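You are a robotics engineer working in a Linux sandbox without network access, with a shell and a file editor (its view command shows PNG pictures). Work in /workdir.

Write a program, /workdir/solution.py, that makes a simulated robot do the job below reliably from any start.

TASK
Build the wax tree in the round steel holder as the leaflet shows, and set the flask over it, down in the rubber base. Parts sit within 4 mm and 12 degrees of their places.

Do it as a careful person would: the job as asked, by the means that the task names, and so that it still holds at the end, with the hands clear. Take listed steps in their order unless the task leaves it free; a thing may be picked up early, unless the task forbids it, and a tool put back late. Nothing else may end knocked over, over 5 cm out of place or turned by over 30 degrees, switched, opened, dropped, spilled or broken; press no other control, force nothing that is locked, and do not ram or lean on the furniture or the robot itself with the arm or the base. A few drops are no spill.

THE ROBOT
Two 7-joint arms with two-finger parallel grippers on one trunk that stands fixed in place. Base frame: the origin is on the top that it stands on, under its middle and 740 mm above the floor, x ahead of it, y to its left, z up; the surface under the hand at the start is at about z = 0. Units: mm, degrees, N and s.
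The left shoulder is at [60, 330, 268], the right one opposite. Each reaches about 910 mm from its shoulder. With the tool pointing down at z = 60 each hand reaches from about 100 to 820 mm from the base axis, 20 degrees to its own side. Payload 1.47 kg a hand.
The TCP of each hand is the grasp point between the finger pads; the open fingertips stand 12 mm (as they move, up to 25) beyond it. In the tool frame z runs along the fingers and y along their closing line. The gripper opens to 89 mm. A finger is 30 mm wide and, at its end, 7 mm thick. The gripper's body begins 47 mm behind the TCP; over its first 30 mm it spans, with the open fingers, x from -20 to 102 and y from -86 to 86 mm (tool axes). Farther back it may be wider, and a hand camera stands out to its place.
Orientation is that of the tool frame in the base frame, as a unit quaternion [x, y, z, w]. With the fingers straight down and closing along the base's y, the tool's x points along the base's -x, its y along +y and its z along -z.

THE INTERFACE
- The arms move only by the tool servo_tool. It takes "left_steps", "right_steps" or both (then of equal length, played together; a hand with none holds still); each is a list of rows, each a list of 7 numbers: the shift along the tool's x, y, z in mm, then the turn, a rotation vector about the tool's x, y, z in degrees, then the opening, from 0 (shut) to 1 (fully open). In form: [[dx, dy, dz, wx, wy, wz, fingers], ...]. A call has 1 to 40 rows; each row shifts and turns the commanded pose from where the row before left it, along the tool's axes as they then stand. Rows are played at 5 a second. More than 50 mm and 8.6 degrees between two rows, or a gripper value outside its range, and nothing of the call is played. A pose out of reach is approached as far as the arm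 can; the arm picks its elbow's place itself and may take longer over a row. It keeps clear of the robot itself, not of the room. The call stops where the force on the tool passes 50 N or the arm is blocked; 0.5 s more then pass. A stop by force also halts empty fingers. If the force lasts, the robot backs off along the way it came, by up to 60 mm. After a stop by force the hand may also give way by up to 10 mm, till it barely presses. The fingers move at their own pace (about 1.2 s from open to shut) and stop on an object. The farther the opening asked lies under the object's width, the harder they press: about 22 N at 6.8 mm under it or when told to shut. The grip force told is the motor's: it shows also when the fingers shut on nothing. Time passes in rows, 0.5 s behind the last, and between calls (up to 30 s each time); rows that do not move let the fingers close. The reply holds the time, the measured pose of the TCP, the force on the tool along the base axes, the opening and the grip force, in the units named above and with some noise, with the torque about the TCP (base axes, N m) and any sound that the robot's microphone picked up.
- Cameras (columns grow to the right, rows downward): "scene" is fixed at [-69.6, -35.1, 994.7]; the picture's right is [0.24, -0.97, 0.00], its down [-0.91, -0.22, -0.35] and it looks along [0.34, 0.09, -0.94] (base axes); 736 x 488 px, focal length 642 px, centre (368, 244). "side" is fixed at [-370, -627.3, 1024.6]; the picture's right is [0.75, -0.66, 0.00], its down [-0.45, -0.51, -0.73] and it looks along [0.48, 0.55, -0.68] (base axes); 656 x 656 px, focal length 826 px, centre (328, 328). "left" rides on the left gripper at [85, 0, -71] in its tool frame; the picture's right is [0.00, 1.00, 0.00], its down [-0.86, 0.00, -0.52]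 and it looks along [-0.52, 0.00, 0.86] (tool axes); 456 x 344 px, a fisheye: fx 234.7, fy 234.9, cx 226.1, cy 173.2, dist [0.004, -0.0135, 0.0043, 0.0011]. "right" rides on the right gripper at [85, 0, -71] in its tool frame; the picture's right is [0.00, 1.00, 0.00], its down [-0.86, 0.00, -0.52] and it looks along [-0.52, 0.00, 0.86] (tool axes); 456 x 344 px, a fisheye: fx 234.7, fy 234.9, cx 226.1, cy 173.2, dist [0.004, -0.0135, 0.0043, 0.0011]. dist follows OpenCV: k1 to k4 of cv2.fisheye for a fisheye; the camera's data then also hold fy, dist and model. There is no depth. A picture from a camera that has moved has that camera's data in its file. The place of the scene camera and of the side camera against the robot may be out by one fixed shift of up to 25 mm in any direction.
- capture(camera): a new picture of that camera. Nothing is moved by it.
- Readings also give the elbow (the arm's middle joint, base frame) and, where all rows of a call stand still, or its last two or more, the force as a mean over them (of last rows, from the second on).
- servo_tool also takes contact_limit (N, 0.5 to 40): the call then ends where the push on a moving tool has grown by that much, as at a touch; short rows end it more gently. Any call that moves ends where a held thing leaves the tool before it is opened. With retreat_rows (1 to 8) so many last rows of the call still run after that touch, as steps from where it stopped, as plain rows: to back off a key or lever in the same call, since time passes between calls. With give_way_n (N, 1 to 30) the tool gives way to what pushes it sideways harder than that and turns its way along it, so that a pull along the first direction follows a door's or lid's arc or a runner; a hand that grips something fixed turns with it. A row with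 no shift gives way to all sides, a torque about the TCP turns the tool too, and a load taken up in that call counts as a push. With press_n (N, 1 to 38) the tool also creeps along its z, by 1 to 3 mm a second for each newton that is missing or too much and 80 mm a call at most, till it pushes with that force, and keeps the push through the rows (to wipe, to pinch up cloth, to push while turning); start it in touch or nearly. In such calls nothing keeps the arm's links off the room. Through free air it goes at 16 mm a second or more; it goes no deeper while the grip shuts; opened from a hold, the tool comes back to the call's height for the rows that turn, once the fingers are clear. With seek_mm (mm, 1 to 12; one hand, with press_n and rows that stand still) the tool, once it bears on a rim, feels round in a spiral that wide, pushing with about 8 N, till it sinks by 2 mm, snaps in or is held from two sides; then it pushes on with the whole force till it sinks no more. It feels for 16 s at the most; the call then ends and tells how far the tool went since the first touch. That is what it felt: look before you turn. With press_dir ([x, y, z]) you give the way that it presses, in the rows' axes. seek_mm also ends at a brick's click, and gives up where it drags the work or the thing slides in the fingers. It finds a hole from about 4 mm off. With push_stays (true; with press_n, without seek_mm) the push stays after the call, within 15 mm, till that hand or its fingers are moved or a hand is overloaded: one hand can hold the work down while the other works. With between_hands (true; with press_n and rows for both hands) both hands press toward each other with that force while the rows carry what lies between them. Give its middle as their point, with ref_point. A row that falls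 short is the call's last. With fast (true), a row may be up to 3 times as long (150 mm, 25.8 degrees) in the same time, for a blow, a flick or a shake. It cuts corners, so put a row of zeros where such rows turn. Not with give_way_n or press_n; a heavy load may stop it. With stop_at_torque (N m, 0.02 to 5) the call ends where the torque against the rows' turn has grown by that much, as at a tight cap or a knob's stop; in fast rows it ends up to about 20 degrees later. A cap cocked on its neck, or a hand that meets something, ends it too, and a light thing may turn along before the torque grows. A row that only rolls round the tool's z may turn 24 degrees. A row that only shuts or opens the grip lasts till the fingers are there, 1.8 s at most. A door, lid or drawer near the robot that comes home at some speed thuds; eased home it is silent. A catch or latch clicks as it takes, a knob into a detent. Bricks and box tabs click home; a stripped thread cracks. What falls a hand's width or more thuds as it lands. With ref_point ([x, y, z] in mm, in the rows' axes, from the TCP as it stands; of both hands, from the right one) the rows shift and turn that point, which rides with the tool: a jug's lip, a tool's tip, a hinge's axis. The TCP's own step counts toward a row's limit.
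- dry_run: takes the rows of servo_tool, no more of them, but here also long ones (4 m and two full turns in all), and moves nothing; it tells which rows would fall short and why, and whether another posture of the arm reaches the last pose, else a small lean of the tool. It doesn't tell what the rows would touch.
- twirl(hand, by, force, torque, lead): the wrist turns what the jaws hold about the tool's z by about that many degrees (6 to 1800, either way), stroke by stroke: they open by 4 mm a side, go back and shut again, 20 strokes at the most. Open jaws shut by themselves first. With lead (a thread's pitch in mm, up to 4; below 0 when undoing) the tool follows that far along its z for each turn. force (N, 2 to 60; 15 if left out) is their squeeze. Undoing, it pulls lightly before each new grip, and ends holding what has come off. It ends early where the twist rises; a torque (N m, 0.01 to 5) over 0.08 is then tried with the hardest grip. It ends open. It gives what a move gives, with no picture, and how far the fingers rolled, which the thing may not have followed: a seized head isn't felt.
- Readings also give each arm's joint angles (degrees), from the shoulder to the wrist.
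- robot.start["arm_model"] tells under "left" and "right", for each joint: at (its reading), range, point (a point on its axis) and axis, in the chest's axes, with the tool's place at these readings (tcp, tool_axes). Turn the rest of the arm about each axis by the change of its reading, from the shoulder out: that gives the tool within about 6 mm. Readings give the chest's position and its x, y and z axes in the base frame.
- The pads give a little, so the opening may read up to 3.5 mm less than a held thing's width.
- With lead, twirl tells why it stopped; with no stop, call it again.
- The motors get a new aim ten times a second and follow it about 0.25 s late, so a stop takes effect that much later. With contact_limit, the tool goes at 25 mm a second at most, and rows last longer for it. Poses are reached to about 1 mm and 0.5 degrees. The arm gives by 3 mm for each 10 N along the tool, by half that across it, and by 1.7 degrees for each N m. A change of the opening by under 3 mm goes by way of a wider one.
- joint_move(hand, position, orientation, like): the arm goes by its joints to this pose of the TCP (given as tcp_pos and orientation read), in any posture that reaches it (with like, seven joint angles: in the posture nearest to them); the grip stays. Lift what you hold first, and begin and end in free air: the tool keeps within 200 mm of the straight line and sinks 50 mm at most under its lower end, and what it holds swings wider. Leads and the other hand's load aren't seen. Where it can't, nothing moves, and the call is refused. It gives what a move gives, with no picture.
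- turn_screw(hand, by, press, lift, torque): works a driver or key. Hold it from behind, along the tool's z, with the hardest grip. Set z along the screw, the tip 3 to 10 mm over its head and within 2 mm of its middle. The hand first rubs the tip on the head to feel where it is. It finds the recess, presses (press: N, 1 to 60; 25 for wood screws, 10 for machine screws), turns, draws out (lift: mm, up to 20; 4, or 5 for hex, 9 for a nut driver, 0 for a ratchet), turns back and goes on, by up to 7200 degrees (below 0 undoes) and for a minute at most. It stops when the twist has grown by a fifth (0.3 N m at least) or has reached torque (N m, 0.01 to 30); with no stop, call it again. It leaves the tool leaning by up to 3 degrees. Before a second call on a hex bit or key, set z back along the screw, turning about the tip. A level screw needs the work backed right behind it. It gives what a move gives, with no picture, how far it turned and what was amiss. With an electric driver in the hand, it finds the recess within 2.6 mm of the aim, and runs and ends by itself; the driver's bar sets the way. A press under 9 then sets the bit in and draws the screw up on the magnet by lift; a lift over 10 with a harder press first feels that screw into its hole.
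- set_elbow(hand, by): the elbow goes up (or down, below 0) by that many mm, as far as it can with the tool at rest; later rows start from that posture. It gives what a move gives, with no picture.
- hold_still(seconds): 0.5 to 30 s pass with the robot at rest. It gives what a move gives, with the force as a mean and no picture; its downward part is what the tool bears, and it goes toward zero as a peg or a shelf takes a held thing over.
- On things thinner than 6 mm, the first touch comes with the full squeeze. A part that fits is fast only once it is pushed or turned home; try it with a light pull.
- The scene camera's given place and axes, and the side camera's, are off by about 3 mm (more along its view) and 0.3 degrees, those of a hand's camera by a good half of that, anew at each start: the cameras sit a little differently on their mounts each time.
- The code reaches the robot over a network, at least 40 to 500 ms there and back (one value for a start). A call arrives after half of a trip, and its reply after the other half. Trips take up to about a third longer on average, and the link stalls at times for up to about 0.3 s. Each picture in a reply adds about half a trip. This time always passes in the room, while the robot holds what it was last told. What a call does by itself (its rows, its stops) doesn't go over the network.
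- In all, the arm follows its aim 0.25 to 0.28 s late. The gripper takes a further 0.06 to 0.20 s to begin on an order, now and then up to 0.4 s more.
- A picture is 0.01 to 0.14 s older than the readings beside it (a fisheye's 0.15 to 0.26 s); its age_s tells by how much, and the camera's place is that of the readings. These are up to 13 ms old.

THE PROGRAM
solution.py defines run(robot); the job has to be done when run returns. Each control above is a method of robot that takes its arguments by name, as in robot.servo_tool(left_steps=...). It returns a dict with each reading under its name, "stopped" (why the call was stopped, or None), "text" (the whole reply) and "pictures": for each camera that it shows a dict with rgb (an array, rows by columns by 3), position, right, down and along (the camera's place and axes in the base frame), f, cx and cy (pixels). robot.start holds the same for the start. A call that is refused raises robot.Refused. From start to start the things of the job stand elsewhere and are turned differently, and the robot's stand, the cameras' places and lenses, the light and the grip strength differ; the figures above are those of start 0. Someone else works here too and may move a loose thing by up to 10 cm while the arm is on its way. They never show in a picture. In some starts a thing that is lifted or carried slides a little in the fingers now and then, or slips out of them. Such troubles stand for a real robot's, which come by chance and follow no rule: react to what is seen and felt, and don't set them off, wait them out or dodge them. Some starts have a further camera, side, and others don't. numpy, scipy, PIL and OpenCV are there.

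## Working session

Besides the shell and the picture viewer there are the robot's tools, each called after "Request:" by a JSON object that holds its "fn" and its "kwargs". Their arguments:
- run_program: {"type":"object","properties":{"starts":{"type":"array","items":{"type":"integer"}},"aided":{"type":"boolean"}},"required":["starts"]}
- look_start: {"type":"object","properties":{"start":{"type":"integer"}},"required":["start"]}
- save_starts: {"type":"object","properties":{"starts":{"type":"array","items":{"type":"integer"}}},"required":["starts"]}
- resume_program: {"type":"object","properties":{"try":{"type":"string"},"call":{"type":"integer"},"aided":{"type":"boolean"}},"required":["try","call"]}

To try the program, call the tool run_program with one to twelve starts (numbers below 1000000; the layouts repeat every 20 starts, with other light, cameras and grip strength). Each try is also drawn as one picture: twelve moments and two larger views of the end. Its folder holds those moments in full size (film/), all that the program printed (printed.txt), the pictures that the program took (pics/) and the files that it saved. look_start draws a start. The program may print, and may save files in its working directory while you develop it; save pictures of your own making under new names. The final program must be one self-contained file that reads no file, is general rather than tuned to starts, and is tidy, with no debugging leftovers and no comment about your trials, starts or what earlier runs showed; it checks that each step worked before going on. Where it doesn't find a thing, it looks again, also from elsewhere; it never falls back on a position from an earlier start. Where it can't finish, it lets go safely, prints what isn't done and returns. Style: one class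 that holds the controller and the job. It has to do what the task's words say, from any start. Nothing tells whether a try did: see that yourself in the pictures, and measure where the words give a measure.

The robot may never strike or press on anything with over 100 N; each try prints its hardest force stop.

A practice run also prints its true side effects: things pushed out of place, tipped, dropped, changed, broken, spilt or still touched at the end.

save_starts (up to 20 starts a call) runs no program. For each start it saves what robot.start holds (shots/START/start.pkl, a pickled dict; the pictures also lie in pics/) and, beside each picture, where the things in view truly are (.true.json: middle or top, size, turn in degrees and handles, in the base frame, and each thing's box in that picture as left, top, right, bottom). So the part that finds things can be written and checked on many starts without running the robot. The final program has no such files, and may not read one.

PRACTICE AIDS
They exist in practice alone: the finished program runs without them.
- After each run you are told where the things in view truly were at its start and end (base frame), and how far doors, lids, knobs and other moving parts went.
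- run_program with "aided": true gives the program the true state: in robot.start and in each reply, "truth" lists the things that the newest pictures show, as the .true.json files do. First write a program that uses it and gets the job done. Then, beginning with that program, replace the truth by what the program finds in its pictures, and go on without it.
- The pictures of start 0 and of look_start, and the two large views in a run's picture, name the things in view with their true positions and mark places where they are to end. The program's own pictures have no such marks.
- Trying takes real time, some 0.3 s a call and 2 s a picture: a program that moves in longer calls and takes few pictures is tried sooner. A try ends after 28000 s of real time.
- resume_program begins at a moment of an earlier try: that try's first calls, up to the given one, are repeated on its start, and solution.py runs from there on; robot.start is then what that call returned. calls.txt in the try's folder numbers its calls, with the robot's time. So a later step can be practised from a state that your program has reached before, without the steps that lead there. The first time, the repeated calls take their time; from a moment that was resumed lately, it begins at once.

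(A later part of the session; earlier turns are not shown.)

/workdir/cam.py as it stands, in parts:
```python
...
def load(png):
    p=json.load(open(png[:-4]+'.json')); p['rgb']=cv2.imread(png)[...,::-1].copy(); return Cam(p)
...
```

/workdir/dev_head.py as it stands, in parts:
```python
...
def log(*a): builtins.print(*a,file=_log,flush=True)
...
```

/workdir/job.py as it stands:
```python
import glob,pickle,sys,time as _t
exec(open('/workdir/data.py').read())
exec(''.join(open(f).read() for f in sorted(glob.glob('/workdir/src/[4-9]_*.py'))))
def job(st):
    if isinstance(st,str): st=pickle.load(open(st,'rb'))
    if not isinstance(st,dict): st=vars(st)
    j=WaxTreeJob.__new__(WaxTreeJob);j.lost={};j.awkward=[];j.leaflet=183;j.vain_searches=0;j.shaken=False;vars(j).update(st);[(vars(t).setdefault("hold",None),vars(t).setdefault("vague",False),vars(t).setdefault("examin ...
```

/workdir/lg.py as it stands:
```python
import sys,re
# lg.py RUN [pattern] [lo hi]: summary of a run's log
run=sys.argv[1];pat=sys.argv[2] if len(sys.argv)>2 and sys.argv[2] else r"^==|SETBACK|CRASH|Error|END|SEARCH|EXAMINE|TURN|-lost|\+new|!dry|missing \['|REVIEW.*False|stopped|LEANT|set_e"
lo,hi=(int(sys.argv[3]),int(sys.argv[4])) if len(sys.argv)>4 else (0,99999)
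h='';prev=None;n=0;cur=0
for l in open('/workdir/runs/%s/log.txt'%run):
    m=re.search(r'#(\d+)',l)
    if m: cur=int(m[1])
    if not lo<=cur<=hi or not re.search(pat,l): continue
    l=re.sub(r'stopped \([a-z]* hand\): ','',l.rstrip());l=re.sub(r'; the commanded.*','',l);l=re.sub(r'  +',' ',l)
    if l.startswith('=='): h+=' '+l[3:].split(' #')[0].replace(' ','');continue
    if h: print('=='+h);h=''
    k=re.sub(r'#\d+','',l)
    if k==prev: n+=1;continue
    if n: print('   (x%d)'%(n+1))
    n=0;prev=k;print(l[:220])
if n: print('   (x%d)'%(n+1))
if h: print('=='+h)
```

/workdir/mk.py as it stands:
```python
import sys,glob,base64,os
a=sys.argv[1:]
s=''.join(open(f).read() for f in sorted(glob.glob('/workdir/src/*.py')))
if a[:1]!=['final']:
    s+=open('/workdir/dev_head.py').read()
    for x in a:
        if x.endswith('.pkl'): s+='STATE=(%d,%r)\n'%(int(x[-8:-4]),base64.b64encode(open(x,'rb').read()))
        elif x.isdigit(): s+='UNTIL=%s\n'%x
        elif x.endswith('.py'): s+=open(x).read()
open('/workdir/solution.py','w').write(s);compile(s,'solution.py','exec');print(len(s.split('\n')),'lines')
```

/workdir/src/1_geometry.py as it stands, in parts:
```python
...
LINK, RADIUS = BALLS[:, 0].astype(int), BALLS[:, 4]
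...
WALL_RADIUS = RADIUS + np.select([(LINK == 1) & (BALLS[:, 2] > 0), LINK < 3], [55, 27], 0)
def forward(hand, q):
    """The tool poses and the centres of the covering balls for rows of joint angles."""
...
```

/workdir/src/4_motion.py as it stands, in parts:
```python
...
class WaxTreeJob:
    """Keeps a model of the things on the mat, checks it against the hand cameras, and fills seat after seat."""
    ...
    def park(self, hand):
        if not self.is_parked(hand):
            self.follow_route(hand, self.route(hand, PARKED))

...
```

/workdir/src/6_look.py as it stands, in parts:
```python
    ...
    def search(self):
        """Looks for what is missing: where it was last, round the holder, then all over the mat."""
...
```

View /workdir/runs/035_start304/film.png

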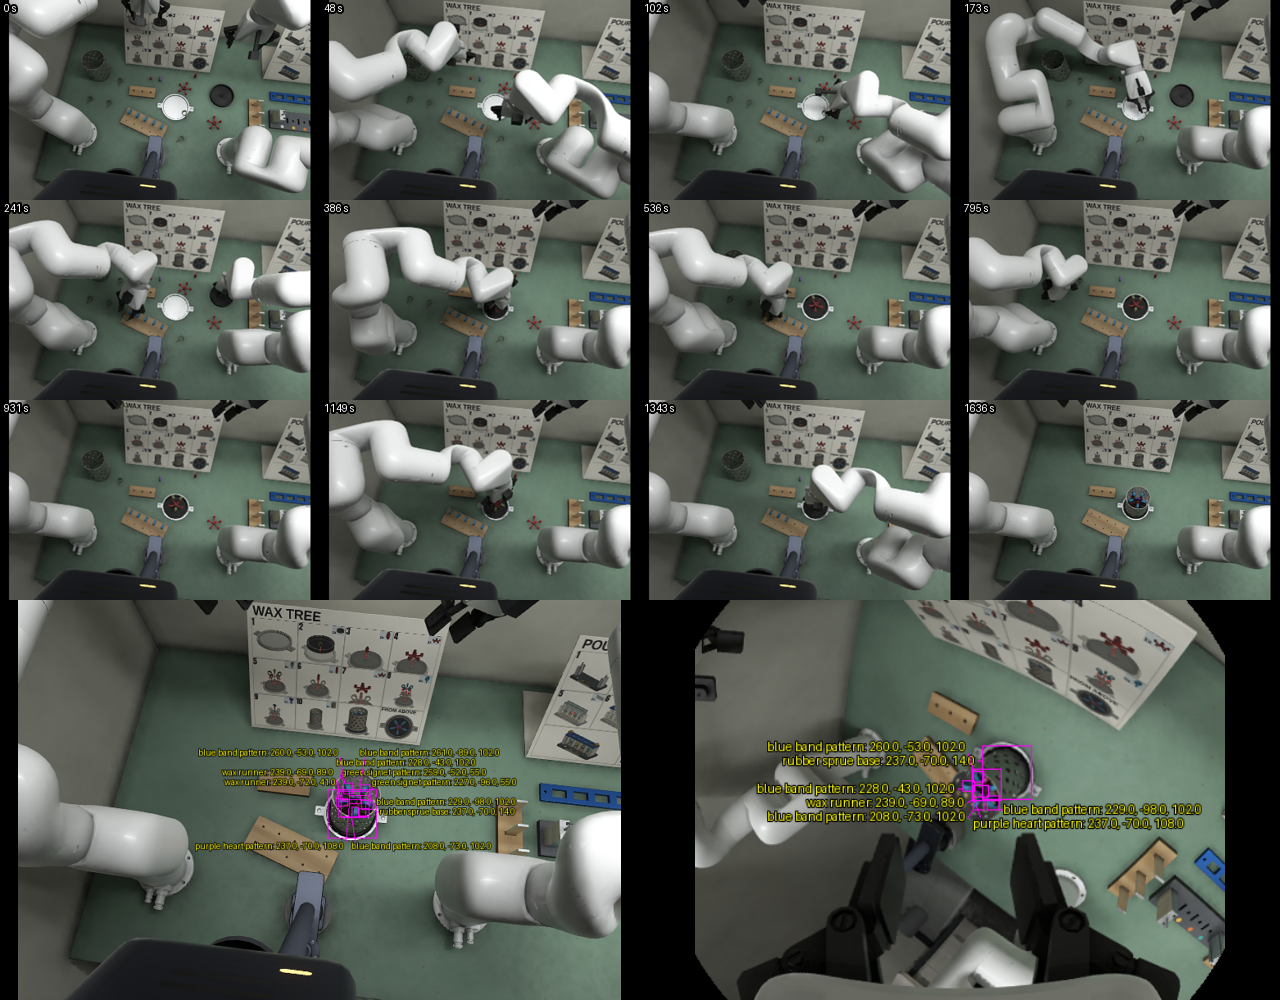

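```bash
cd /workdir; python lg.py 035_start303 . 683 770 | grep -v "JM\|capture" | cut -c1-190; grep -h "hardest\|leant" runs/035_start304/calls.txt | head; head -c 600 runs/035_start304/calls.txt
```

```text
 #683 999s servo l [328.1 -42.5 147. ] F [ 0.6 -0.6 -0.3] w 50.4 L
 REFIT #685 lower runner [0. 0.2] yaw 36.0 -> 34.7 agree 0.80
 CONFIRM #685 signet 4 ['0.92']
== signet5
PICK #685 left signet[137.9 250.6 4.2] y-22 t85 s0.95 tilt 40 cost 149 hold 30 rack
 #686 1006s joint l [424.3 176.5 440.8] F [-0.6 0.6 0.1] w 50.4 [ 1 -12 1 100 33 100 -15]
 #687 1008s joint l [214.2 87. 230.4] F [ 0.3 0.8 -0.2] w 50.4 [ 27 -22 19 135 16 85 -22]
 #688 1009s joint l [130.3 231.8 86.8] F [0.2 0.1 0.1] w 50.4 [ 54 -30 37 170 -2 71 -30]
 !dry left hand would fall short: row 3, 4, 5, 6 (row 3: the arm would meet the robot's body; short by 8.0 mm and 0.0 degrees; another posture of the arm reaches the last pose)
SETBACK #691 signet 5 the left arm cannot reach down there
PICK #692 left signet[136.6 249.4 4.2] y-23 t85 s0.97 tilt 40 cost 219 hold 30 rack
 #693 1017s joint l [216.2 87.3 230.9] F [ 0.5 -0.2 0.4] w 50.4 [ 28 -21 19 135 15 85 -22]
 #694 1018s joint l [424.3 176.9 440.1] F [-1.8 0.3 -0.2] w 50.4 [ 1 -12 1 100 33 100 -15]
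 #695 1020s joint l [322.4 90.4 335.4] F [ 0.5 -0.1 0.2] w 50.4 [ 13 -18 12 118 25 92 26]
 #696 1022s joint l [209. 80.4 233.3] F [1.6 0.2 0.8] w 50.4 [ 25 -22 22 135 17 85 66]
 #697 1023s joint l [133.2 139. 145.5] F [ 0.3 0.7 -0.4] w 50.4 [ 37 -28 34 152 10 78 106]
 #698 1025s joint l [128.9 230.5 87. ] F [-0.1 0.3 -0.5] w 50.4 [ 48 -33 44 170 2 71 146]
 !dry left hand would fall short: row 3, 4, 5, 6 (row 3: the arm would meet the robot's body; short by 9.0 mm and 0.0 degrees; no clear posture reaches the last pose from here; it does with 
SETBACK #701 signet 5 the left arm cannot reach down there
PICK #702 left signet[136.6 249.9 4.2] y-22 t85 s0.94 tilt 40 cost 300 hold 30 rack
 #703 1033s joint l [128.8 230.3 87. ] F [0.2 1.1 1. ] w 50.4 [ 48 -33 44 170 2 71 147]
 !dry left hand would fall short: row 3, 4, 5, 6 (row 3: the arm would meet the robot's body; short by 9.0 mm and 0.0 degrees; no clear posture reaches the last pose from here; it does with 
SETBACK #706 signet 5 the left arm cannot reach down there
EXAMINE #707 signet[136.7 249.8 4.2] y-23 t85 s0.94
 !REFUSED joint_move it found no way th left [165. 215. 162.] [ 10.5 -61.5 34.2 164.8 23.5 87.4 151.5]
 #708 1038s joint l [145.8 226.5 122.7] F [ 0.9 0.1 -0.8] w 50.4 [ 29 -47 39 167 13 79 149]
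 !REFUSED joint_move it found no way th left [165. 215. 162.] [ 10.5 -61.5 34.2 164.8 23.5 87.4 151.5]
 !REFUSED joint_move it found no way th left [154. 222. 141.] [ 19.9 -54.3 36.8 166. 18.3 83.3 150.3]
 #709 1039s servo l [153.4 221. 141.4] F [-0.6 0.5 -0.7] w 50.4 L
 #710 1041s set_e l [153.5 220.7 140.7] F [-1.3 -0.9 0.1] w 50.4 L
 !REFUSED joint_move it found no way th left [165. 215. 162.] [ 10.5 -61.5 34.2 164.8 23.5 87.4 151.5]
 !LEANT #711 ['the left forearm leant on something, up to 44 N']
 #711 1042s servo l [154.5 221.3 140.9] F [ 0.3 -0.2 -0.6] w 50.4 L stopped in row 1 (left hand): the arm was blocked (forearm on something outside)
 !LEANT #712 ['the left forearm leant on something, up to 38 N']
 #712 1043s set_e l [156. 222. 141.1] F [-0.1 -1.4 -0.3] w 50.4 L the arm was blocked (forearm on something outside)
 !LEANT #713 ['the left forearm leant on something, up to 16 N']
 #713 1046s joint l [188.3 152.5 213.8] F [-0.4 0.6 0. ] w 50.4 [ 20 -41 23 150 18 86 114]
 #714 1048s joint l [254.7 117.6 293.5] F [-0.3 0.4 -0.3] w 50.4 [ 14 -31 16 133 23 90 71]
 #715 1050s joint l [340.3 126.1 372.3] F [-0.2 -0.5 0. ] w 50.4 [ 7 -21 8 116 28 95 28]
 #716 1052s joint l [424.7 176.5 440.3] F [ 0.4 0. -0.1] w 50.4 [ 2 -12 0 100 33 100 -15]
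 #717 1053s joint l [232.8 176.1 89.8] F [ 0.2 0.5 -0.6] w 50.4 [ 39 -12 2 153 1 63 2]
 #718 1055s servo l [232.6 176.4 89.7] F [ 0.1 -1.5 -0.5] w 89.1 L
 #721 1058s joint l [255.7 266. 90.6] F [-0.1 0.4 0.2] w 89.1 [ 0 -19 12 159 12 64 9]
 +new #723 signet[138. 249.1 4.2] y-24 t85 s0.96
 -> ['signet[138. 249.1 4.2] y-24 t85 s0.96']
SETBACK #723 signet 5 there is no way to grip the signet
PICK #724 left signet[138. 249.1 4.2] y-24 t85 s0.96 tilt 40 cost 143 hold 30 rack
 #725 1066s servo l [255.9 265.3 90.5] F [-0.5 0.7 -0.3] w 50.0 L
 #726 1067s joint l [255.3 265.3 135.2] F [0. 0.4 0. ] w 50.0 [ 0 -25 10 156 11 74 10]
 #727 1069s joint l [130.2 230.6 87. ] F [-0.4 -0.3 -0.2] w 50.0 [ 51 -32 42 170 0 71 -33]
 !dry left hand would fall short: row 3, 4, 5, 6 (row 3: the arm would meet the robot's body; short by 5.0 mm and 0.0 degrees; another posture of the arm reaches the last pose)
SETBACK #730 signet 5 the left arm cannot reach down there
PICK #731 left signet[136.4 249.2 4.2] y-22 t85 s0.97 tilt 40 cost 219 hold 30 rack
 #732 1076s joint l [209.3 81.7 232.7] F [0.2 0.3 0.3] w 50.0 [ 26 -22 22 135 17 86 -24]
 #733 1078s joint l [424.1 175.9 440. ] F [0.4 1.1 0.6] w 50.0 [ 2 -12 1 100 33 100 -15]
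 #734 1080s joint l [323.5 90.2 335. ] F [ 0.3 -0.1 0.6] w 50.0 [ 13 -17 11 118 25 92 26]
 #735 1082s joint l [209.3 79.8 233. ] F [ 0.4 0.4 -0.1] w 50.0 [ 24 -22 23 135 18 85 66]
 #736 1084s joint l [133.5 138.7 145.3] F [ 1.2 0.6 -0.9] w 50.0 [ 36 -28 34 152 10 78 106]
 #737 1085s joint l [129. 229.9 86.1] F [-0.8 -0.4 -0.4] w 50.0 [ 47 -33 45 170 3 71 147]
 !dry left hand would fall short: row 3, 4, 5, 6 (row 3: the arm would meet the robot's body; short by 8.0 mm and 0.0 degrees; no clear posture reaches the last pose from here; it does with 
SETBACK #740 signet 5 the left arm cannot reach down there
PICK #741 left signet[136.8 250. 4.2] y-22 t85 s0.94 tilt 40 cost 300 hold 30 rack
 #742 1092s joint l [129.7 231. 86.3] F [0.7 0.2 0.1] w 50.0 [ 48 -33 45 170 3 71 146]
 !dry left hand would fall short: row 3, 4, 5, 6 (row 3: the arm would meet the robot's body; short by 10.0 mm and 0.0 degrees; no clear posture reaches the last pose from here; it does with
SETBACK #745 signet 5 the left arm cannot reach down there
DRAG #746 left signet[136.4 249.9 4.2] y-23 t85 s0.94 [ 20. -34.6 0. ] tilt 50
 #747 1105s joint l [136.9 222.3 72. ] F [-0.3 -0.2 0. ] w 50.0 [ -7 -25 86 157 8 74 152]
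 #751 1109s servo l [137.1 222.5 71.9] F [ 0. -0.5 -0.1] w 0.1 L
 #752 1111s servo l [137.3 240.9 47.6] F [ 0. -0.1 -0.9] w 0.1 L4
 #753 1112s servo l [136.6 239.3 47.7] F [-0.1 -1.2 -0.2] w 0.1 L
 #754 1112s servo l [136.4 240.4 47.7] F [-1.2 1. 0. ] w 0.1 L
 #755 1115s servo l [136.3 240.9 32.1] F [-0.5 1.2 0. ] w 0.1 L3
 #756 1117s servo l [137. 241.4 30.4] F [-1. 0.7 2.1] w 0.1 L
 SEEK #756 ["left joints allow a turn about the tool's z of: [340.0, -80.0]", 'hardest press of base, trunk or arm so far: 34 N']
 #757 1121s servo l [156.5 207.1 29.9] F [0.7 1.4 2.4] w 0.1 L
 SEEK #757 ["left joints allow a turn about the tool's z of: [340.0, -80.0]", 'hardest press of base, trunk or arm so far: 34 N']
 #758 1122s servo l [156.5 207.1 29.9] F [0.6 0.8 2.7] w 0.1 L
 #759 1124s servo l [155.5 205.8 84.9] F [ 0.6 -0.9 0.1] w 0.1 L
 #760 1125s servo l [155.6 206. 84.9] F [ 0.6 -0.5 0.2] w 49.4 L
SEARCH #760 ['signet']
 !REFUSED joint_move it found no way th left [157. 213. 138.] [ 11. -64.7 41.3 168. 29. 85.7 142.5]
 #761 1128s joint l [168.6 239. 113.8] F [0.1 0.7 0.1] w 49.4 [ -1 -45 64 160 17 81 146]
 !REFUSED joint_move it found no way th left [157. 213. 138.] [ 11. -64.7 41.3 168. 29. 85.7 142.5]
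 #762 1129s joint l [165.1 233. 126.2] F [ 0.9 -0.3 -0.3] w 49.4 [ 6 -54 52 164 22 83 145]
 !REFUSED joint_move it found no way th left [157. 213. 138.] [ 11. -64.7 41.3 168. 29. 85.7 142.5]
 !LEANT #763 ['the left forearm leant on something, up to 23 N']
 #763 1131s servo l [156.8 203.7 137.1] F [ 0.1 0.2 -0.1] w 49.4 L stopped in row 2 (left hand): the arm was blocked
 !LEANT #764 ['the left forearm leant on something, up to 42 N']
 #764 1132s set_e l [157.9 204.7 137.4] F [-0.1 -0.2 0.3] w 49.4 L the arm was blocked (forearm on something outside)
 !LEANT #765 ['the left forearm leant on something, up to 32 N']
 #765 1136s joint l [211.8 198.7 131.4] F [0.7 0.3 0.9] w 49.4 [ 16 -32 22 159 13 72 81]
 #766 1139s joint l [279. 231.5 97.3] F [-0.5 -0.3 -0.1] w 49.4 [ 8 -12 12 152 8 65 6]
 #767 1140s servo l [279.4 231.3 97.5] F [-0.5 0.7 0.5] w 88.4 L
 #770 1143s joint l [223.6 135.7 97.5] F [-0.1 0.4 0.2] w 88.4 [ 24 -9 27 148 3 65 -5]
1 2.3 s joint_move
2 4.4 s joint_move
3 6.3 s joint_move
4 8.1 s joint_move
5 9.8 s joint_move
6 11.6 s joint_move
7 12.6 s servo_tool
8 13.8 s hold_still
9 13.9 s capture
10 15.3 s joint_move
11 16.4 s hold_still
12 16.5 s capture
13 18.5 s joint_move
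14 19.6 s hold_still
15 19.9 s capture
16 21.7 s joint_move
17 22.9 s hold_still
18 23.0 s capture
19 24.7 s joint_move
20 25.9 s hold_still
21 26.0 s capture
22 28.3 s joint_move
23 30.4 s joint_move
24 31.5 s servo_tool
25 32.6 s hold_still
26 32.7 s capture
27 34.3 s joint_move
28 35.4 s hold_still
29 35.6 s capture
30 37.4 s joint_move
31 38
```

```bash
cd /workdir; grep -rh "found no way" runs/*/printed.txt runs/*/calls.txt 2>/dev/null | sed 's/.*it found/it found/' | cut -c1-300 | sort | uniq -c | sort -rn | head -5; grep -h "would meet" runs/0[23]*/log.txt | sed 's/.*(row [0-9]*: //; s/short by [0-9.]* mm and [0-9.]* degrees//' | cut -c1-150| sort | uniq -c | sort -rn | head; ls ex*.py; grep -l "dry_run" ex*.py
```

```text
      2 it found no way there; nothing moved. Not done: signet 3, signet 4, signet 5, long trunk, upper runner, band 1, band 2, band 3, band 4, band 5, heart, flask
      1 it found no way there; nothing moved
     27 the arm would meet the robot's body; )"]
     16 the arm would meet the robot's body; ; no clear posture reaches the last pose from here)
     13 the arm would meet the robot's body; ; another posture of the arm reaches the last pose)
      8 the arm would meet the robot's body; ; no clear posture reaches the last pose from here; it does with the tool turned by [-14.0, 6.0, 0.0] degrees abo
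      5 the arm would meet the other arm; )']
      2 the arm would meet the robot's body; ; no clear posture reaches the last pose from here; it does with the tool turned by [10.0, 21.0, -19.0] degrees a
      2 the arm would meet the robot's body; ; no clear posture reaches the last pose from here; it does with the tool turned by [-12.0, -24.0, -14.0] degrees
      1 the arm would meet the robot's body; ; no clear posture reaches the last pose from here; it does with the tool turned by [22.0, 8.0, -19.0] degrees ab
      1 the arm would meet the robot's body; ; no clear posture reaches the last pose from here; it does with the tool turned by [12.0, 18.0, -21.0] degrees a
      1 the arm would meet the robot's body; ; no clear posture reaches the last pose from here; it does with the tool turned by [10.0, 19.0, 21.0] degrees ab
ex.py
ex30.py
ex31.py
ex32.py
ex33.py
ex34.py
ex40.py
ex41.py
exlib.py
ex.py
ex30.py
ex31.py
ex32.py
```

```bash
cd /workdir; python - <<'E'
import re,glob
D={}
for f in sorted(glob.glob('runs/0[123]*/log.txt')):
    m=re.search(r'holder\[\s*(\S+)\s+(\S+)',open(f).read())
    if m: D.setdefault((int(f.split('start')[1].split('/')[0])%20),[]).append((round(float(m[1]),-1)-3,round(float(m[2]),-1),f[5:-8]))
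for k in sorted(D): print(k,D[k][-1],len(D[k]))
E
cat > t87.py <<'E'
exec(open('/workdir/job.py').read())
np.set_printoptions(precision=0,suppress=True,linewidth=220)
HIT,FREE=pickle.load(open('walls.pkl','rb'))
Q=np.array([q for h,q in FREE]);H=np.array([h for h,q in FREE]);C=forward('left',Q)[1]
G=(H[:,None]+553-C[:,LINK>0,1]-WALL_RADIUS[LINK>0]).min(1)
s=H<-50
for lo,hi in((0,110),(110,130),(130,140),(140,150),(150,160),(160,181)):
    k=s&(Q[:,3]>=lo)&(Q[:,3]<hi);print(lo,hi,k.sum(),np.percentile(G[k],[0,5,10,25,50,75,90]))
E
python t87.py
```

```text
0 (337.0, -70.0, '030_start200') 4
1 (337.0, -70.0, '029_start101') 5
2 (337.0, -70.0, '035_start302') 3
3 (337.0, -70.0, '035_start303') 5
4 (237.0, -70.0, '035_start304') 3
5 (237.0, -70.0, '029_start105') 3
6 (287.0, -20.0, '035_start306') 2
7 (337.0, -20.0, '030_start207') 3
8 (337.0, 30.0, '030_start208') 2
9 (337.0, -20.0, '030_start209') 2
10 (337.0, 30.0, '030_start210') 2
11 (287.0, -20.0, '035_start311') 3
12 (337.0, 30.0, '029_start112') 4
13 (287.0, -20.0, '035_start313') 3
14 (337.0, -70.0, '030_start214') 6
15 (287.0, -20.0, '035_start315') 2
16 (287.0, -70.0, '029_start116') 2
17 (337.0, -70.0, '035_start317') 4
18 (337.0, -70.0, '029_start118') 3
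19 (237.0, 30.0, '029_start119') 3
0 110 1610 [ 1. 15. 17. 18. 57. 61. 88.]
110 130 1296 [-14.  24.  32.  51.  79.  90.  97.]
130 140 467 [-0. 13. 19. 28. 55. 75. 84.]
140 150 347 [-17.  12.  20.  30.  52.  71.  82.]
150 160 421 [-36.   7.  11.  22.  29.  40.  68.]
160 181 411 [-32.  -2.   2.  10.  24.  36.  53.]
```

```bash
cd /workdir; cat > ex42.py <<'E'
def run(robot):
    r=robot;o=r.start
    def go(q):
        nonlocal o
        q=np.array(q,float);T=forward('left',q)[0][0]
        try: o=r.joint_move(hand='left',position=T[:3,3].tolist(),orientation=Rotation.from_matrix(T[:3,:3]).as_quat().tolist(),like=list(map(float,q)))
        except r.Refused as e: return 'refused'
        return ' '.join(l for l in o['text'].split('\n') if 'leant' in l) or o['stopped']
    j=WaxTreeJob(r);j.park('left');j.park('right')
    for q1,q3,start in ((20,10,-30),(50,10,-20),(62,32,-24),(78,26,-22),(90,0,-22),(108,4,-22),(130,-15,-22),(90,60,-24),(60,80,-24)):
        base=np.array([q1,-8,q3,125,0,75,60.]);print('==',q1,q3,go(base))
        for q2 in np.arange(start,-70,-1.5):
            e=go([q1,q2,q3,125,0,75,60])
            q=np.array(o['left_joint angles']);C=forward('left',q)[1][0]
            if e: break
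        print('  asked',q2,'got',q.round(),e,'y',(C[5:14,1]+70).round(),'gap %.0f'%(483-C[5:,1]-WALL_RADIUS[5:]).min(),'prev',last);
        go(base)
last=''
E
python mk.py ex42.py
```

```text
2319 lines
```

Request:
{"fn": "run_program", "kwargs": {"starts": [304], "aided": true}}

```text
start 304: the program ran to its end; ended at 68 s after 64 calls; force stops 0; side effects: none; picture: runs/036_start304/film.png
truly, at the start (base frame, mm): rubber sprue base middle [320.0, -282.0, 10.0], turned 118.0 degrees; short wax trunk middle [365.0, 64.0, 14.0], turned -97.0 degrees; wax runner middle [334.0, -104.0, 9.0], turned -72.0 degrees; green signet pattern middle [214.0, 244.0, 4.0], turned 80.0 degrees; green signet pattern middle [222.0, 339.0, 4.0], turned 65.0 degrees; green signet pattern middle [332.0, 213.0, 4.0], turned 81.0 degrees; green signet pattern middle [89.0, -104.0, 4.0], turned 40.0 degrees; green signet pattern middle [204.0, -117.0, 12.0], turned 112.0 degrees; long wax trunk middle [401.0, -149.0, 23.0], turned 104.0 degrees; wax runner middle [180.0, -255.0, 9.0], turned -50.0 degrees; blue band pattern middle [181.0, 134.0, 25.0], turned -18.0 degrees; blue band pattern middle [168.0, 96.0, 25.0], turned -18.0 degrees; blue band pattern middle [156.0, 58.0, 25.0], turned -18.0 degrees; blue band pattern middle [143.0, 20.0, 25.0], turned -18.0 degrees; blue band pattern middle [130.0, -18.0, 25.0], turned -18.0 degrees; purple heart pattern middle [362.0, 19.0, 18.0], turned -155.0 degrees
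truly, at the end (base frame, mm): rubber sprue base middle [320.0, -282.0, 10.0], turned 118.0 degrees; short wax trunk middle [365.0, 64.0, 14.0], turned -97.0 degrees; wax runner middle [334.0, -104.0, 9.0], turned -72.0 degrees; green signet pattern middle [214.0, 244.0, 4.0], turned 80.0 degrees; green signet pattern middle [222.0, 339.0, 4.0], turned 65.0 degrees; green signet pattern middle [332.0, 213.0, 4.0], turned 81.0 degrees; green signet pattern middle [89.0, -104.0, 4.0], turned 40.0 degrees; green signet pattern middle [204.0, -117.0, 12.0], turned 112.0 degrees; long wax trunk middle [401.0, -149.0, 23.0], turned 104.0 degrees; wax runner middle [180.0, -255.0, 9.0], turned -50.0 degrees; blue band pattern middle [181.0, 134.0, 25.0], turned -18.0 degrees; blue band pattern middle [168.0, 96.0, 25.0], turned -18.0 degrees; blue band pattern middle [156.0, 58.0, 25.0], turned -18.0 degrees; blue band pattern middle [143.0, 20.0, 25.0], turned -18.0 degrees; blue band pattern middle [130.0, -18.0, 25.0], turned -18.0 degrees; purple heart pattern middle [362.0, 19.0, 18.0], turned -155.0 degrees
== 20 10 None
  asked -45.0 got [ 20. -44.  10. 125.  -0.  75.  60.] the left forearm leant on something, up to 19 N y [311. 324. 352. 432. 444. 448. 450. 530. 527.] gap -23 prev 
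== 50 10 None
  asked -33.5 got [ 48. -33.  12. 125.   1.  75.  60.] the left forearm leant on something, up to 54 N y [337. 359. 391. 452. 472. 477. 479. 526. 519.] gap -19 prev 
== 62 32 None
  asked -36.0 got [ 60. -32.  33. 123.  -0.  74.  60.] the left upper arm leant on something, up to 60 N y [353. 379. 412. 461. 484. 489. 490. 491. 483.] gap -12 prev 
== 78 26 refused
  asked -22.0 got [ 60.  -8.  34. 125.   0.  75.  59.] refused y [353. 360. 374. 416. 422. 404. 384. 378. 342.] gap 56 prev 
== 90 0 None
  asked -31.0 got [ 87. -30.   2. 125.   2.  75.  58.] the left upper arm leant on something, up to 52 N y [395. 423. 451. 465. 490. 498. 502. 503. 497.] gap -24 prev 
== 108 4 refused
  asked -22.0 got [ 85.  -8.   5. 125.   1.  75.  59.] refused y [391. 399. 407. 418. 424. 407. 388. 388. 353.] gap 43 prev 
== 130 -15 refused
  asked -22.0 got [ 85.  -8.   5. 125.   1.  75.  59.] refused y [391. 399. 407. 418. 424. 407. 388. 388. 353.] gap 43 prev 
== 90 60 refused
  asked -24.0 got [ 84. -28.   5. 120.  20.  96.  87.] the left upper arm leant on something, up to 137 N y [390. 416. 443. 461. 484. 489. 490. 492. 489.] gap -12 prev 
== 60 80 the left upper arm leant on something, up to 47 N
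  asked -24.0 got [ 94. -30.  -3. 123.  42. 116.  49.] the left upper arm leant on something, up to 25 N y [407. 435. 461. 464. 489. 496. 500. 497. 492.] gap -22 prev
```

```bash
cd /workdir && ls && wc -l src/* && cat src/4_motion.py
```

```text
base.py
cam.py
crops.py
data.py
dev_head.py
e1.py
e2.py
e3.py
e4.py
e5.py
ed.py
ex.py
ex30.py
ex31.py
ex32.py
ex33.py
ex34.py
ex40.py
ex41.py
ex42.py
exlib.py
fit0.py
g1.py
g2.py
g3.py
g4.py
job.py
kin0.py
lg.py
mk.py
o1.txt
o2.txt
ov.py
pics
q1.pkl
q2.pkl
q3.pkl
q4.pkl
q5.pkl
q6.pkl
runs
shots
show11.sh
solution.py
src
src_c10
src_c11
src_c4
src_c5
src_c6
src_c7
src_c8
src_c9
st.py
start0
sub.py
t1.py
t10.py
t11.py
t12.py
t13.py
t14.py
t15.py
t16.py
t17.py
t18.py
t19.py
t2.py
t20.py
t21.py
t22.py
t23.py
t24.py
t25.py
t26.py
t27.py
t28.py
t29.py
t3.py
t30.py
t31.py
t32.py
t33.py
t34.py
t35.py
t36.py
t37.py
t38.py
t39.py
t4.py
t40.py
t41.py
t42.py
t43.py
t44.py
t45.py
t46.py
t47.py
t48.py
t49.py
t5.py
t50.py
t51.py
t52.py
t53.py
t54.py
t55.py
t56.py
t57.py
t58.py
t59.py
t6.py
t60.py
t61.py
t62.py
t63.py
t64.py
t65.py
t66.py
t67.py
t68.py
t69.py
t7.py
t70.py
t71.py
t72.py
t73.py
t74.py
t75.py
t76.py
t77.py
t8.py
t80.py
t81.py
t82.py
t83.py
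t84.py
t85.py
t86.py
t87.py
t9.py
t_cov.py
t_kin.py
tr.py
tt.py
v
views.py
walls.pkl
   201 src/1_geometry.py
   155 src/2_shapes.py
   107 src/2b_holds.py
   360 src/3_vision.py
   268 src/4_motion.py
   218 src/5_stock.py
   278 src/6_look.py
   177 src/7_plan.py
   252 src/8_handle.py
   177 src/9_job.py
  2193 total
# ---------------------------------------------------------------- the robot at work

# Raised where a step did not work out; the job then looks again and tries once more.
Setback = RuntimeError


class WaxTreeJob:
    """Keeps a model of the things on the mat, checks it against the hand cameras, and fills seat after seat."""

    # ------------------------------------------------------------ state and readings

    def __init__(self, robot):
        self.robot = robot
        self.readings = robot.start
        self.aim = {hand: self.tool(hand) for hand in HANDS}
        self.jaws = {hand: min(self.opening(hand), 89) for hand in HANDS}
        self.load, self.trail = {hand: None for hand in HANDS}, {hand: [] for hand in HANDS}
        self.mount = {hand: inv(self.tool(hand)) @ given_camera(robot.start["pictures"][hand])
                      for hand in HANDS}
        self.things, self.tree, self.holes, self.lost = [], {}, [], {}
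        self.failed, self.awkward, self.vain_searches, self.shaken = [], [], 0, False
        self.holder, self.leaflet = np.array([290.0, -20, 0]), 183
        self.random = np.random.default_rng(0)
        self.furnish(None)

    def tool(self, hand):
        R = Rotation.from_quat(self.readings[hand + "_orientation"]).as_matrix()
        return pose(R, self.readings[hand + "_tcp_pos"])

    def joints(self, hand):
        return np.array(self.readings[hand + "_joint angles"], float)

    def opening(self, hand):
        return self.readings[hand + "_gripper_width"]

    # ------------------------------------------------------------ free room

    def furnish(self, holder):
        """Sets up what stands fixed; until the holder is found, at its nearest possible place."""
        x, y = (225, -85) if holder is None else holder[:2]
        self.walls = np.array([x + 400, y + 553])
        slope = np.linspace(0, 1, 36)[:, None] * [165, 0, 262]
        edge = np.outer(np.arange(y - 760, y + (400 if holder is None else 245), 9.0), Y)
        leaflets = (edge[:, None] + slope).reshape(-1, 3) + (x + self.leaflet) * X
        side = 50 if holder is None else y
        neighbour = box_skin((x - 150, side - 560, 0), (x + 190, side - 345, 85), 10)
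        mast = [turned_skin([(52, 0), (52, 100)], 6), box_skin(*MAST_PLATE[0], 6),
                turned_skin([(26, 120), (26, 900)], 20), box_skin((-300, 0, 120), (-40, 0, 900), 45)]
        feet = [turned_skin([(65, 0), (65, 14), (50, 14)], 6) + SHOULDER * [1, side, 0] for side in (1, -1)]
        self.fixed = np.concatenate([leaflets, neighbour, *mast, *feet])
        self.survey_room()

    def room_without(self, thing):
        return np.concatenate([self.fixed, *(skin_of(t) for t in self.things if t is not thing)])

    def survey_room(self):
        """Gathers the points that the arms must keep clear of."""
        self.room = self.room_without(None)
        self.tall = cKDTree(self.room[self.room[:, 2] > 48])

    def wall_gaps(self, centres):
        return ((self.walls - centres[:, LINK > 0, :2]).min(2) - WALL_RADIUS[LINK > 0]).min(1)

    def arm_gaps(self, hand, q, other, opening):
        """The spare room of an arm in each posture, with the other arm in the given one."""
        C = forward(hand, q)[1]
        arm = (LINK > 0) & (LINK < 6)
        room = self.tall.query(C[:, arm], distance_upper_bound=120)[0]
        room = np.minimum(room, C[:, arm, 2] - 45) - RADIUS[arm]
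        walls = self.wall_gaps(C)
        rear = C[:, LINK > 4, 0] + 170
        i, j = np.nonzero((LINK - LINK[:, None] > 2) & (LINK[:, None] < 4))
        itself = norm(C[:, i] - C[:, j], axis=2) - RADIUS[i] - RADIUS[j] - 6 * (LINK[i] > 0) * (LINK[j] == 6)
        itself -= FINGERS[j] * max(0, 0.65 * (opening - 28))
        D = forward(OTHER[hand], other)[1][0]
        apart = norm(C[:, 5:, None] - D, axis=3) - RADIUS[5:, None] - RADIUS - 30 * (LINK > 0)
        return np.min([room.min(1) - 8, walls, rear.min(1), itself.min(1), apart.min((1, 2))], axis=0)

    @staticmethod
    def hand_gaps(T, boxes, points):
        """The spare room of boxes that ride on a tool pose, against points and the table."""
        tips = apply(T, corners(boxes))
        low, high = tips.min((0, 1)) - 25, tips.max((0, 1)) + 25
        near = points[((points > low) & (points < high)).all(1)]
        return np.minimum(box_gaps(boxes, apply(inv(T), near)), tips[..., 2].min(1))

    def postures(self, hand, T, opening):
        """The free postures for a tool pose and what each costs, the best first."""
        q = inverse(hand, T)
        cost = 0.1 * (np.maximum(0, abs(q - EASY) - EASY_SPAN) ** 2).sum(1)
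        cost += 0.1 * np.maximum(0, abs(q[:, 0] + q[:, 2]) - 115) ** 2
        cost += abs(q) @ [0.1, 0, 0.2, 0, 0.3, 0, 0] + 0.3 * abs(q - self.joints(hand)).max(1)
        q, cost = q[cost < 400], cost[cost < 400]
        if not len(q):
            return q, cost
        gap = self.arm_gaps(hand, q, PARKED, opening)
        cost += 3 * np.maximum(0, 25 - gap) + 0.3 * max(0, MIRROR[hand][1, 1] * T[1, 3] - 120)
        cost += 4 * np.maximum(0, 30 - self.wall_gaps(forward(hand, q)[1]))
        order = [k for k in np.argsort(cost) if gap[k] > 0]
        return q[order], cost[order]

    @staticmethod
    def posture_near(hand, T, like):
        q = inverse(hand, T, spare=2)
        if len(q):
            best = q[norm(q - like, axis=1).argmin()]
            return best if abs(best - like).max() < 45 else None
        return None

    # ------------------------------------------------------------ long moves

    def carried_boxes(self, hand):
        boxes, load = hand_boxes(self.opening(hand)), self.load[hand]
        if load is None:
            return boxes
        return np.concatenate([boxes, bounds(skin_of(load))])

    def spare_room(self, hand, q):
        """For each posture in turn: the room above things not yet seen, for the arm, and for the hand."""
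        boxes, tools = self.carried_boxes(hand), forward(hand, q)[0]
        floor = 150 if "flask" in self.missing() else 60
        above = (tools[:, 2, :3] @ corners(boxes).reshape(-1, 3).T).min(1) + tools[:, 2, 3] - floor
        gaps = self.arm_gaps(hand, q, self.joints(OTHER[hand]), self.opening(hand))
        for T, height, gap in zip(tools, above, gaps):
            yield height, gap, self.hand_gaps(T, boxes, self.room).min() - 20

    def advance_to(self, hand, a, b, ends):
        """The farthest free posture on the straight way from a to b; less room is asked near the ends."""
        length = norm(np.diff(forward(hand, np.linspace(a, b, 9))[1], axis=0), axis=2).max(1).sum()
        q = np.linspace(a, b, int(length / 18) + 3)
        away = norm(forward(hand, q)[1][:, None, LINK == 6] - ends.centres[:, LINK == 6], axis=3).max(2)
        asked = np.minimum(0, (ends.gaps + away[..., None] / 10 - 2).min(1))
        for k, gaps in enumerate(self.spare_room(hand, q)):
            if (gaps < asked[k]).any():
                return q[max(0, k - 2)]
        return b

    def waypoints(self, hand, trees):
        """Postures for two trees to grow towards in turn: over their roots first, then at random."""
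        roots = [tree[0][0] for tree in trees]
        for lift, root in itertools.product((45, 110, 190), roots):
            yield self.posture_near(hand, shifted(forward(hand, root)[0][0], lift * Z), root)
        for q in (PARKED, *self.trail[hand][-3:]):
            yield from (q, q)
        for tree in 250 * trees:
            mixed = np.choose(self.random.integers(3, size=7), [*roots, PARKED])
            centre = tree[self.random.integers(len(tree))][-1] if self.random.random() < 0.6 else mixed
            yield np.clip(self.random.normal(centre, self.random.uniform(8, 35)), LOW + 5, HIGH - 5)

    def route(self, hand, goal):
        """Postures that lead freely from the present one to the goal, or None."""
        both = np.array([self.joints(hand), goal])
        ends = SimpleNamespace(centres=forward(hand, both)[1], gaps=np.array(list(self.spare_room(hand, both))))

        def grow(tree, target):
            branch = min(tree, key=lambda way: norm(way[-1] - target))
            q = self.advance_to(hand, branch[-1], target, ends)
            if q is target or abs(q - branch[-1]).max() > 2:
                tree.append([*branch, q])
                return q
            return None

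        trees = [[both[0]]], [[goal]]
        for k, target in enumerate(itertools.chain([both[0]], self.waypoints(hand, trees))):
            reached = None if target is None else grow(trees[1 - k % 2], target)
            if reached is not None and grow(trees[k % 2], reached) is reached:
                return self.shortened(hand, trees[0][-1] + trees[1][-1][-2::-1], ends)
        return None

    def shortened(self, hand, way, ends):
        """The postures of a way without the first and those that can be passed by."""
        if len(way) == 1:
            return []
        for k in range(len(way) - 1, 0, -1):
            if k == 1 or self.advance_to(hand, way[0], way[k], ends) is way[k]:
                return [way[k], *self.shortened(hand, way[k:], ends)]

    def follow_route(self, hand, way):
        if way is None:
            raise Setback(f"there is no free way for the {hand} arm")
        for q in way:
            self.trail[hand].append(self.joints(hand))
            self.swing(hand, self.joints(hand), q)

    def swing(self, hand, a, b):
        """One leg by the joints, halved until it is short and nearly straight and the robot accepts it."""
        T = forward(hand, np.linspace(a, b, 13))[0]
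        P = T[:, :3, 3]
        bow = norm(P - np.linspace(P[0], P[-1], 13), axis=1).max()
        if bow < 50 and abs(a - b).max() < 80 and P[:, 2].min() > min(P[0, 2], P[-1, 2]) - 35:
            with contextlib.suppress(self.robot.Refused):
                self.readings = self.robot.joint_move(
                    hand=hand, position=P[-1].tolist(), like=b.tolist(),
                    orientation=Rotation.from_matrix(T[-1, :3, :3]).as_quat().tolist())
                self.aim[hand] = self.tool(hand) if self.readings["stopped"] else T[-1]
                if self.readings["stopped"]:
                    raise Setback(f"the {hand} arm was stopped on its way")
                return
        if abs(a - b).max() > 16:
            self.swing(hand, a, (a + b) / 2)
            self.swing(hand, (a + b) / 2, b)
        elif self.slide(hand, T[-1]) or not alike(self.tool(hand), T[-1], 5, 3):
            raise Setback(f"the {hand} arm refused a move")

    def travel(self, hand, goal, then=()):
        """Goes to a posture. The other arm makes way for it and for the postures to follow."""
        other = OTHER[hand]
        room = self.arm_gaps(hand, np.array([goal, *then]), self.joints(other), 0).min()
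        way = self.route(hand, goal) if room > 0 or self.is_parked(other) else None
        if way is None and not self.is_parked(other):
            self.park(other)
            way = self.route(hand, goal)
        try:
            self.follow_route(hand, way)
        except Setback:
            self.failed.append((hand, forward(hand, [goal, *then][-1])[0][0]))
            raise

    def is_parked(self, hand):
        return abs(self.joints(hand) - PARKED).max() < 3

    def park(self, hand):
        if not self.is_parked(hand):
            self.follow_route(hand, self.route(hand, PARKED))

    # ------------------------------------------------------------ short moves

    def rows(self, hand, start, T, step):
        spin, shift = turn_vector(start[:3, :3].T @ T[:3, :3]), T[:3, 3] - start[:3, 3]
        n = int(min(36, max(1, np.ceil(norm(shift) / step), np.ceil(norm(spin) / 8))))
        return [[*((start[:3, :3] @ turn(spin * k / n)).T @ shift / n).tolist(),
                 *(spin / n).tolist(), float(self.jaws[hand] / 89)] for k in range(n)]

    def slide(self, hand, T, step=20, still=0, **options):
        """A straight move; tells whether it was stopped. An elbow that wanders towards a wall is lifted."""
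        rows = self.rows(hand, self.aim[hand], T, step)
        rows += [[0] * 6 + rows[-1][6:]] * still
        self.readings = self.robot.servo_tool(**{hand + "_steps": rows}, **options)
        stopped = bool(self.readings["stopped"])
        astray = norm(self.tool(hand)[:3, 3] - T[:3, 3]) > 3
        self.aim[hand] = self.tool(hand) if stopped or astray else T
        if self.wall_gaps(forward(hand, self.joints(hand))[1])[0] < 0:
            with contextlib.suppress(self.robot.Refused):
                self.readings = self.robot.set_elbow(hand=hand, by=20)
        return stopped

    def steer(self, hand, T, point):
        """A careful straight move, corrected for where a point of the tool frame has come to be."""
        if self.slide(hand, T, step=10, contact_limit=4):
            return True
        for _ in range(3):
            error = apply(T, point) - apply(self.tool(hand), point)
            if norm(error[:2]) > 0.6:
                self.slide(hand, shifted(self.aim[hand], error * [0.5, 0.5, 0]))
        return False

    def press(self, hand, force, shift, **options):
        """Keeps a push straight down while the hand shifts or feels round."""
        start = self.aim[hand]
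        rows = self.rows(hand, start, shifted(start, shift), 3)
        self.readings = self.robot.servo_tool(**{hand + "_steps": rows + [[0] * 6 + rows[-1][6:]] * 4}, **options,
                                              press_n=force, press_dir=(-start[2, :3]).tolist())
        self.aim[hand] = self.tool(hand)

    def set_jaws(self, hand, opening, still=1):
        self.jaws[hand] = float(np.clip(opening, 0, 89))
        self.slide(hand, self.aim[hand], still=still)
```

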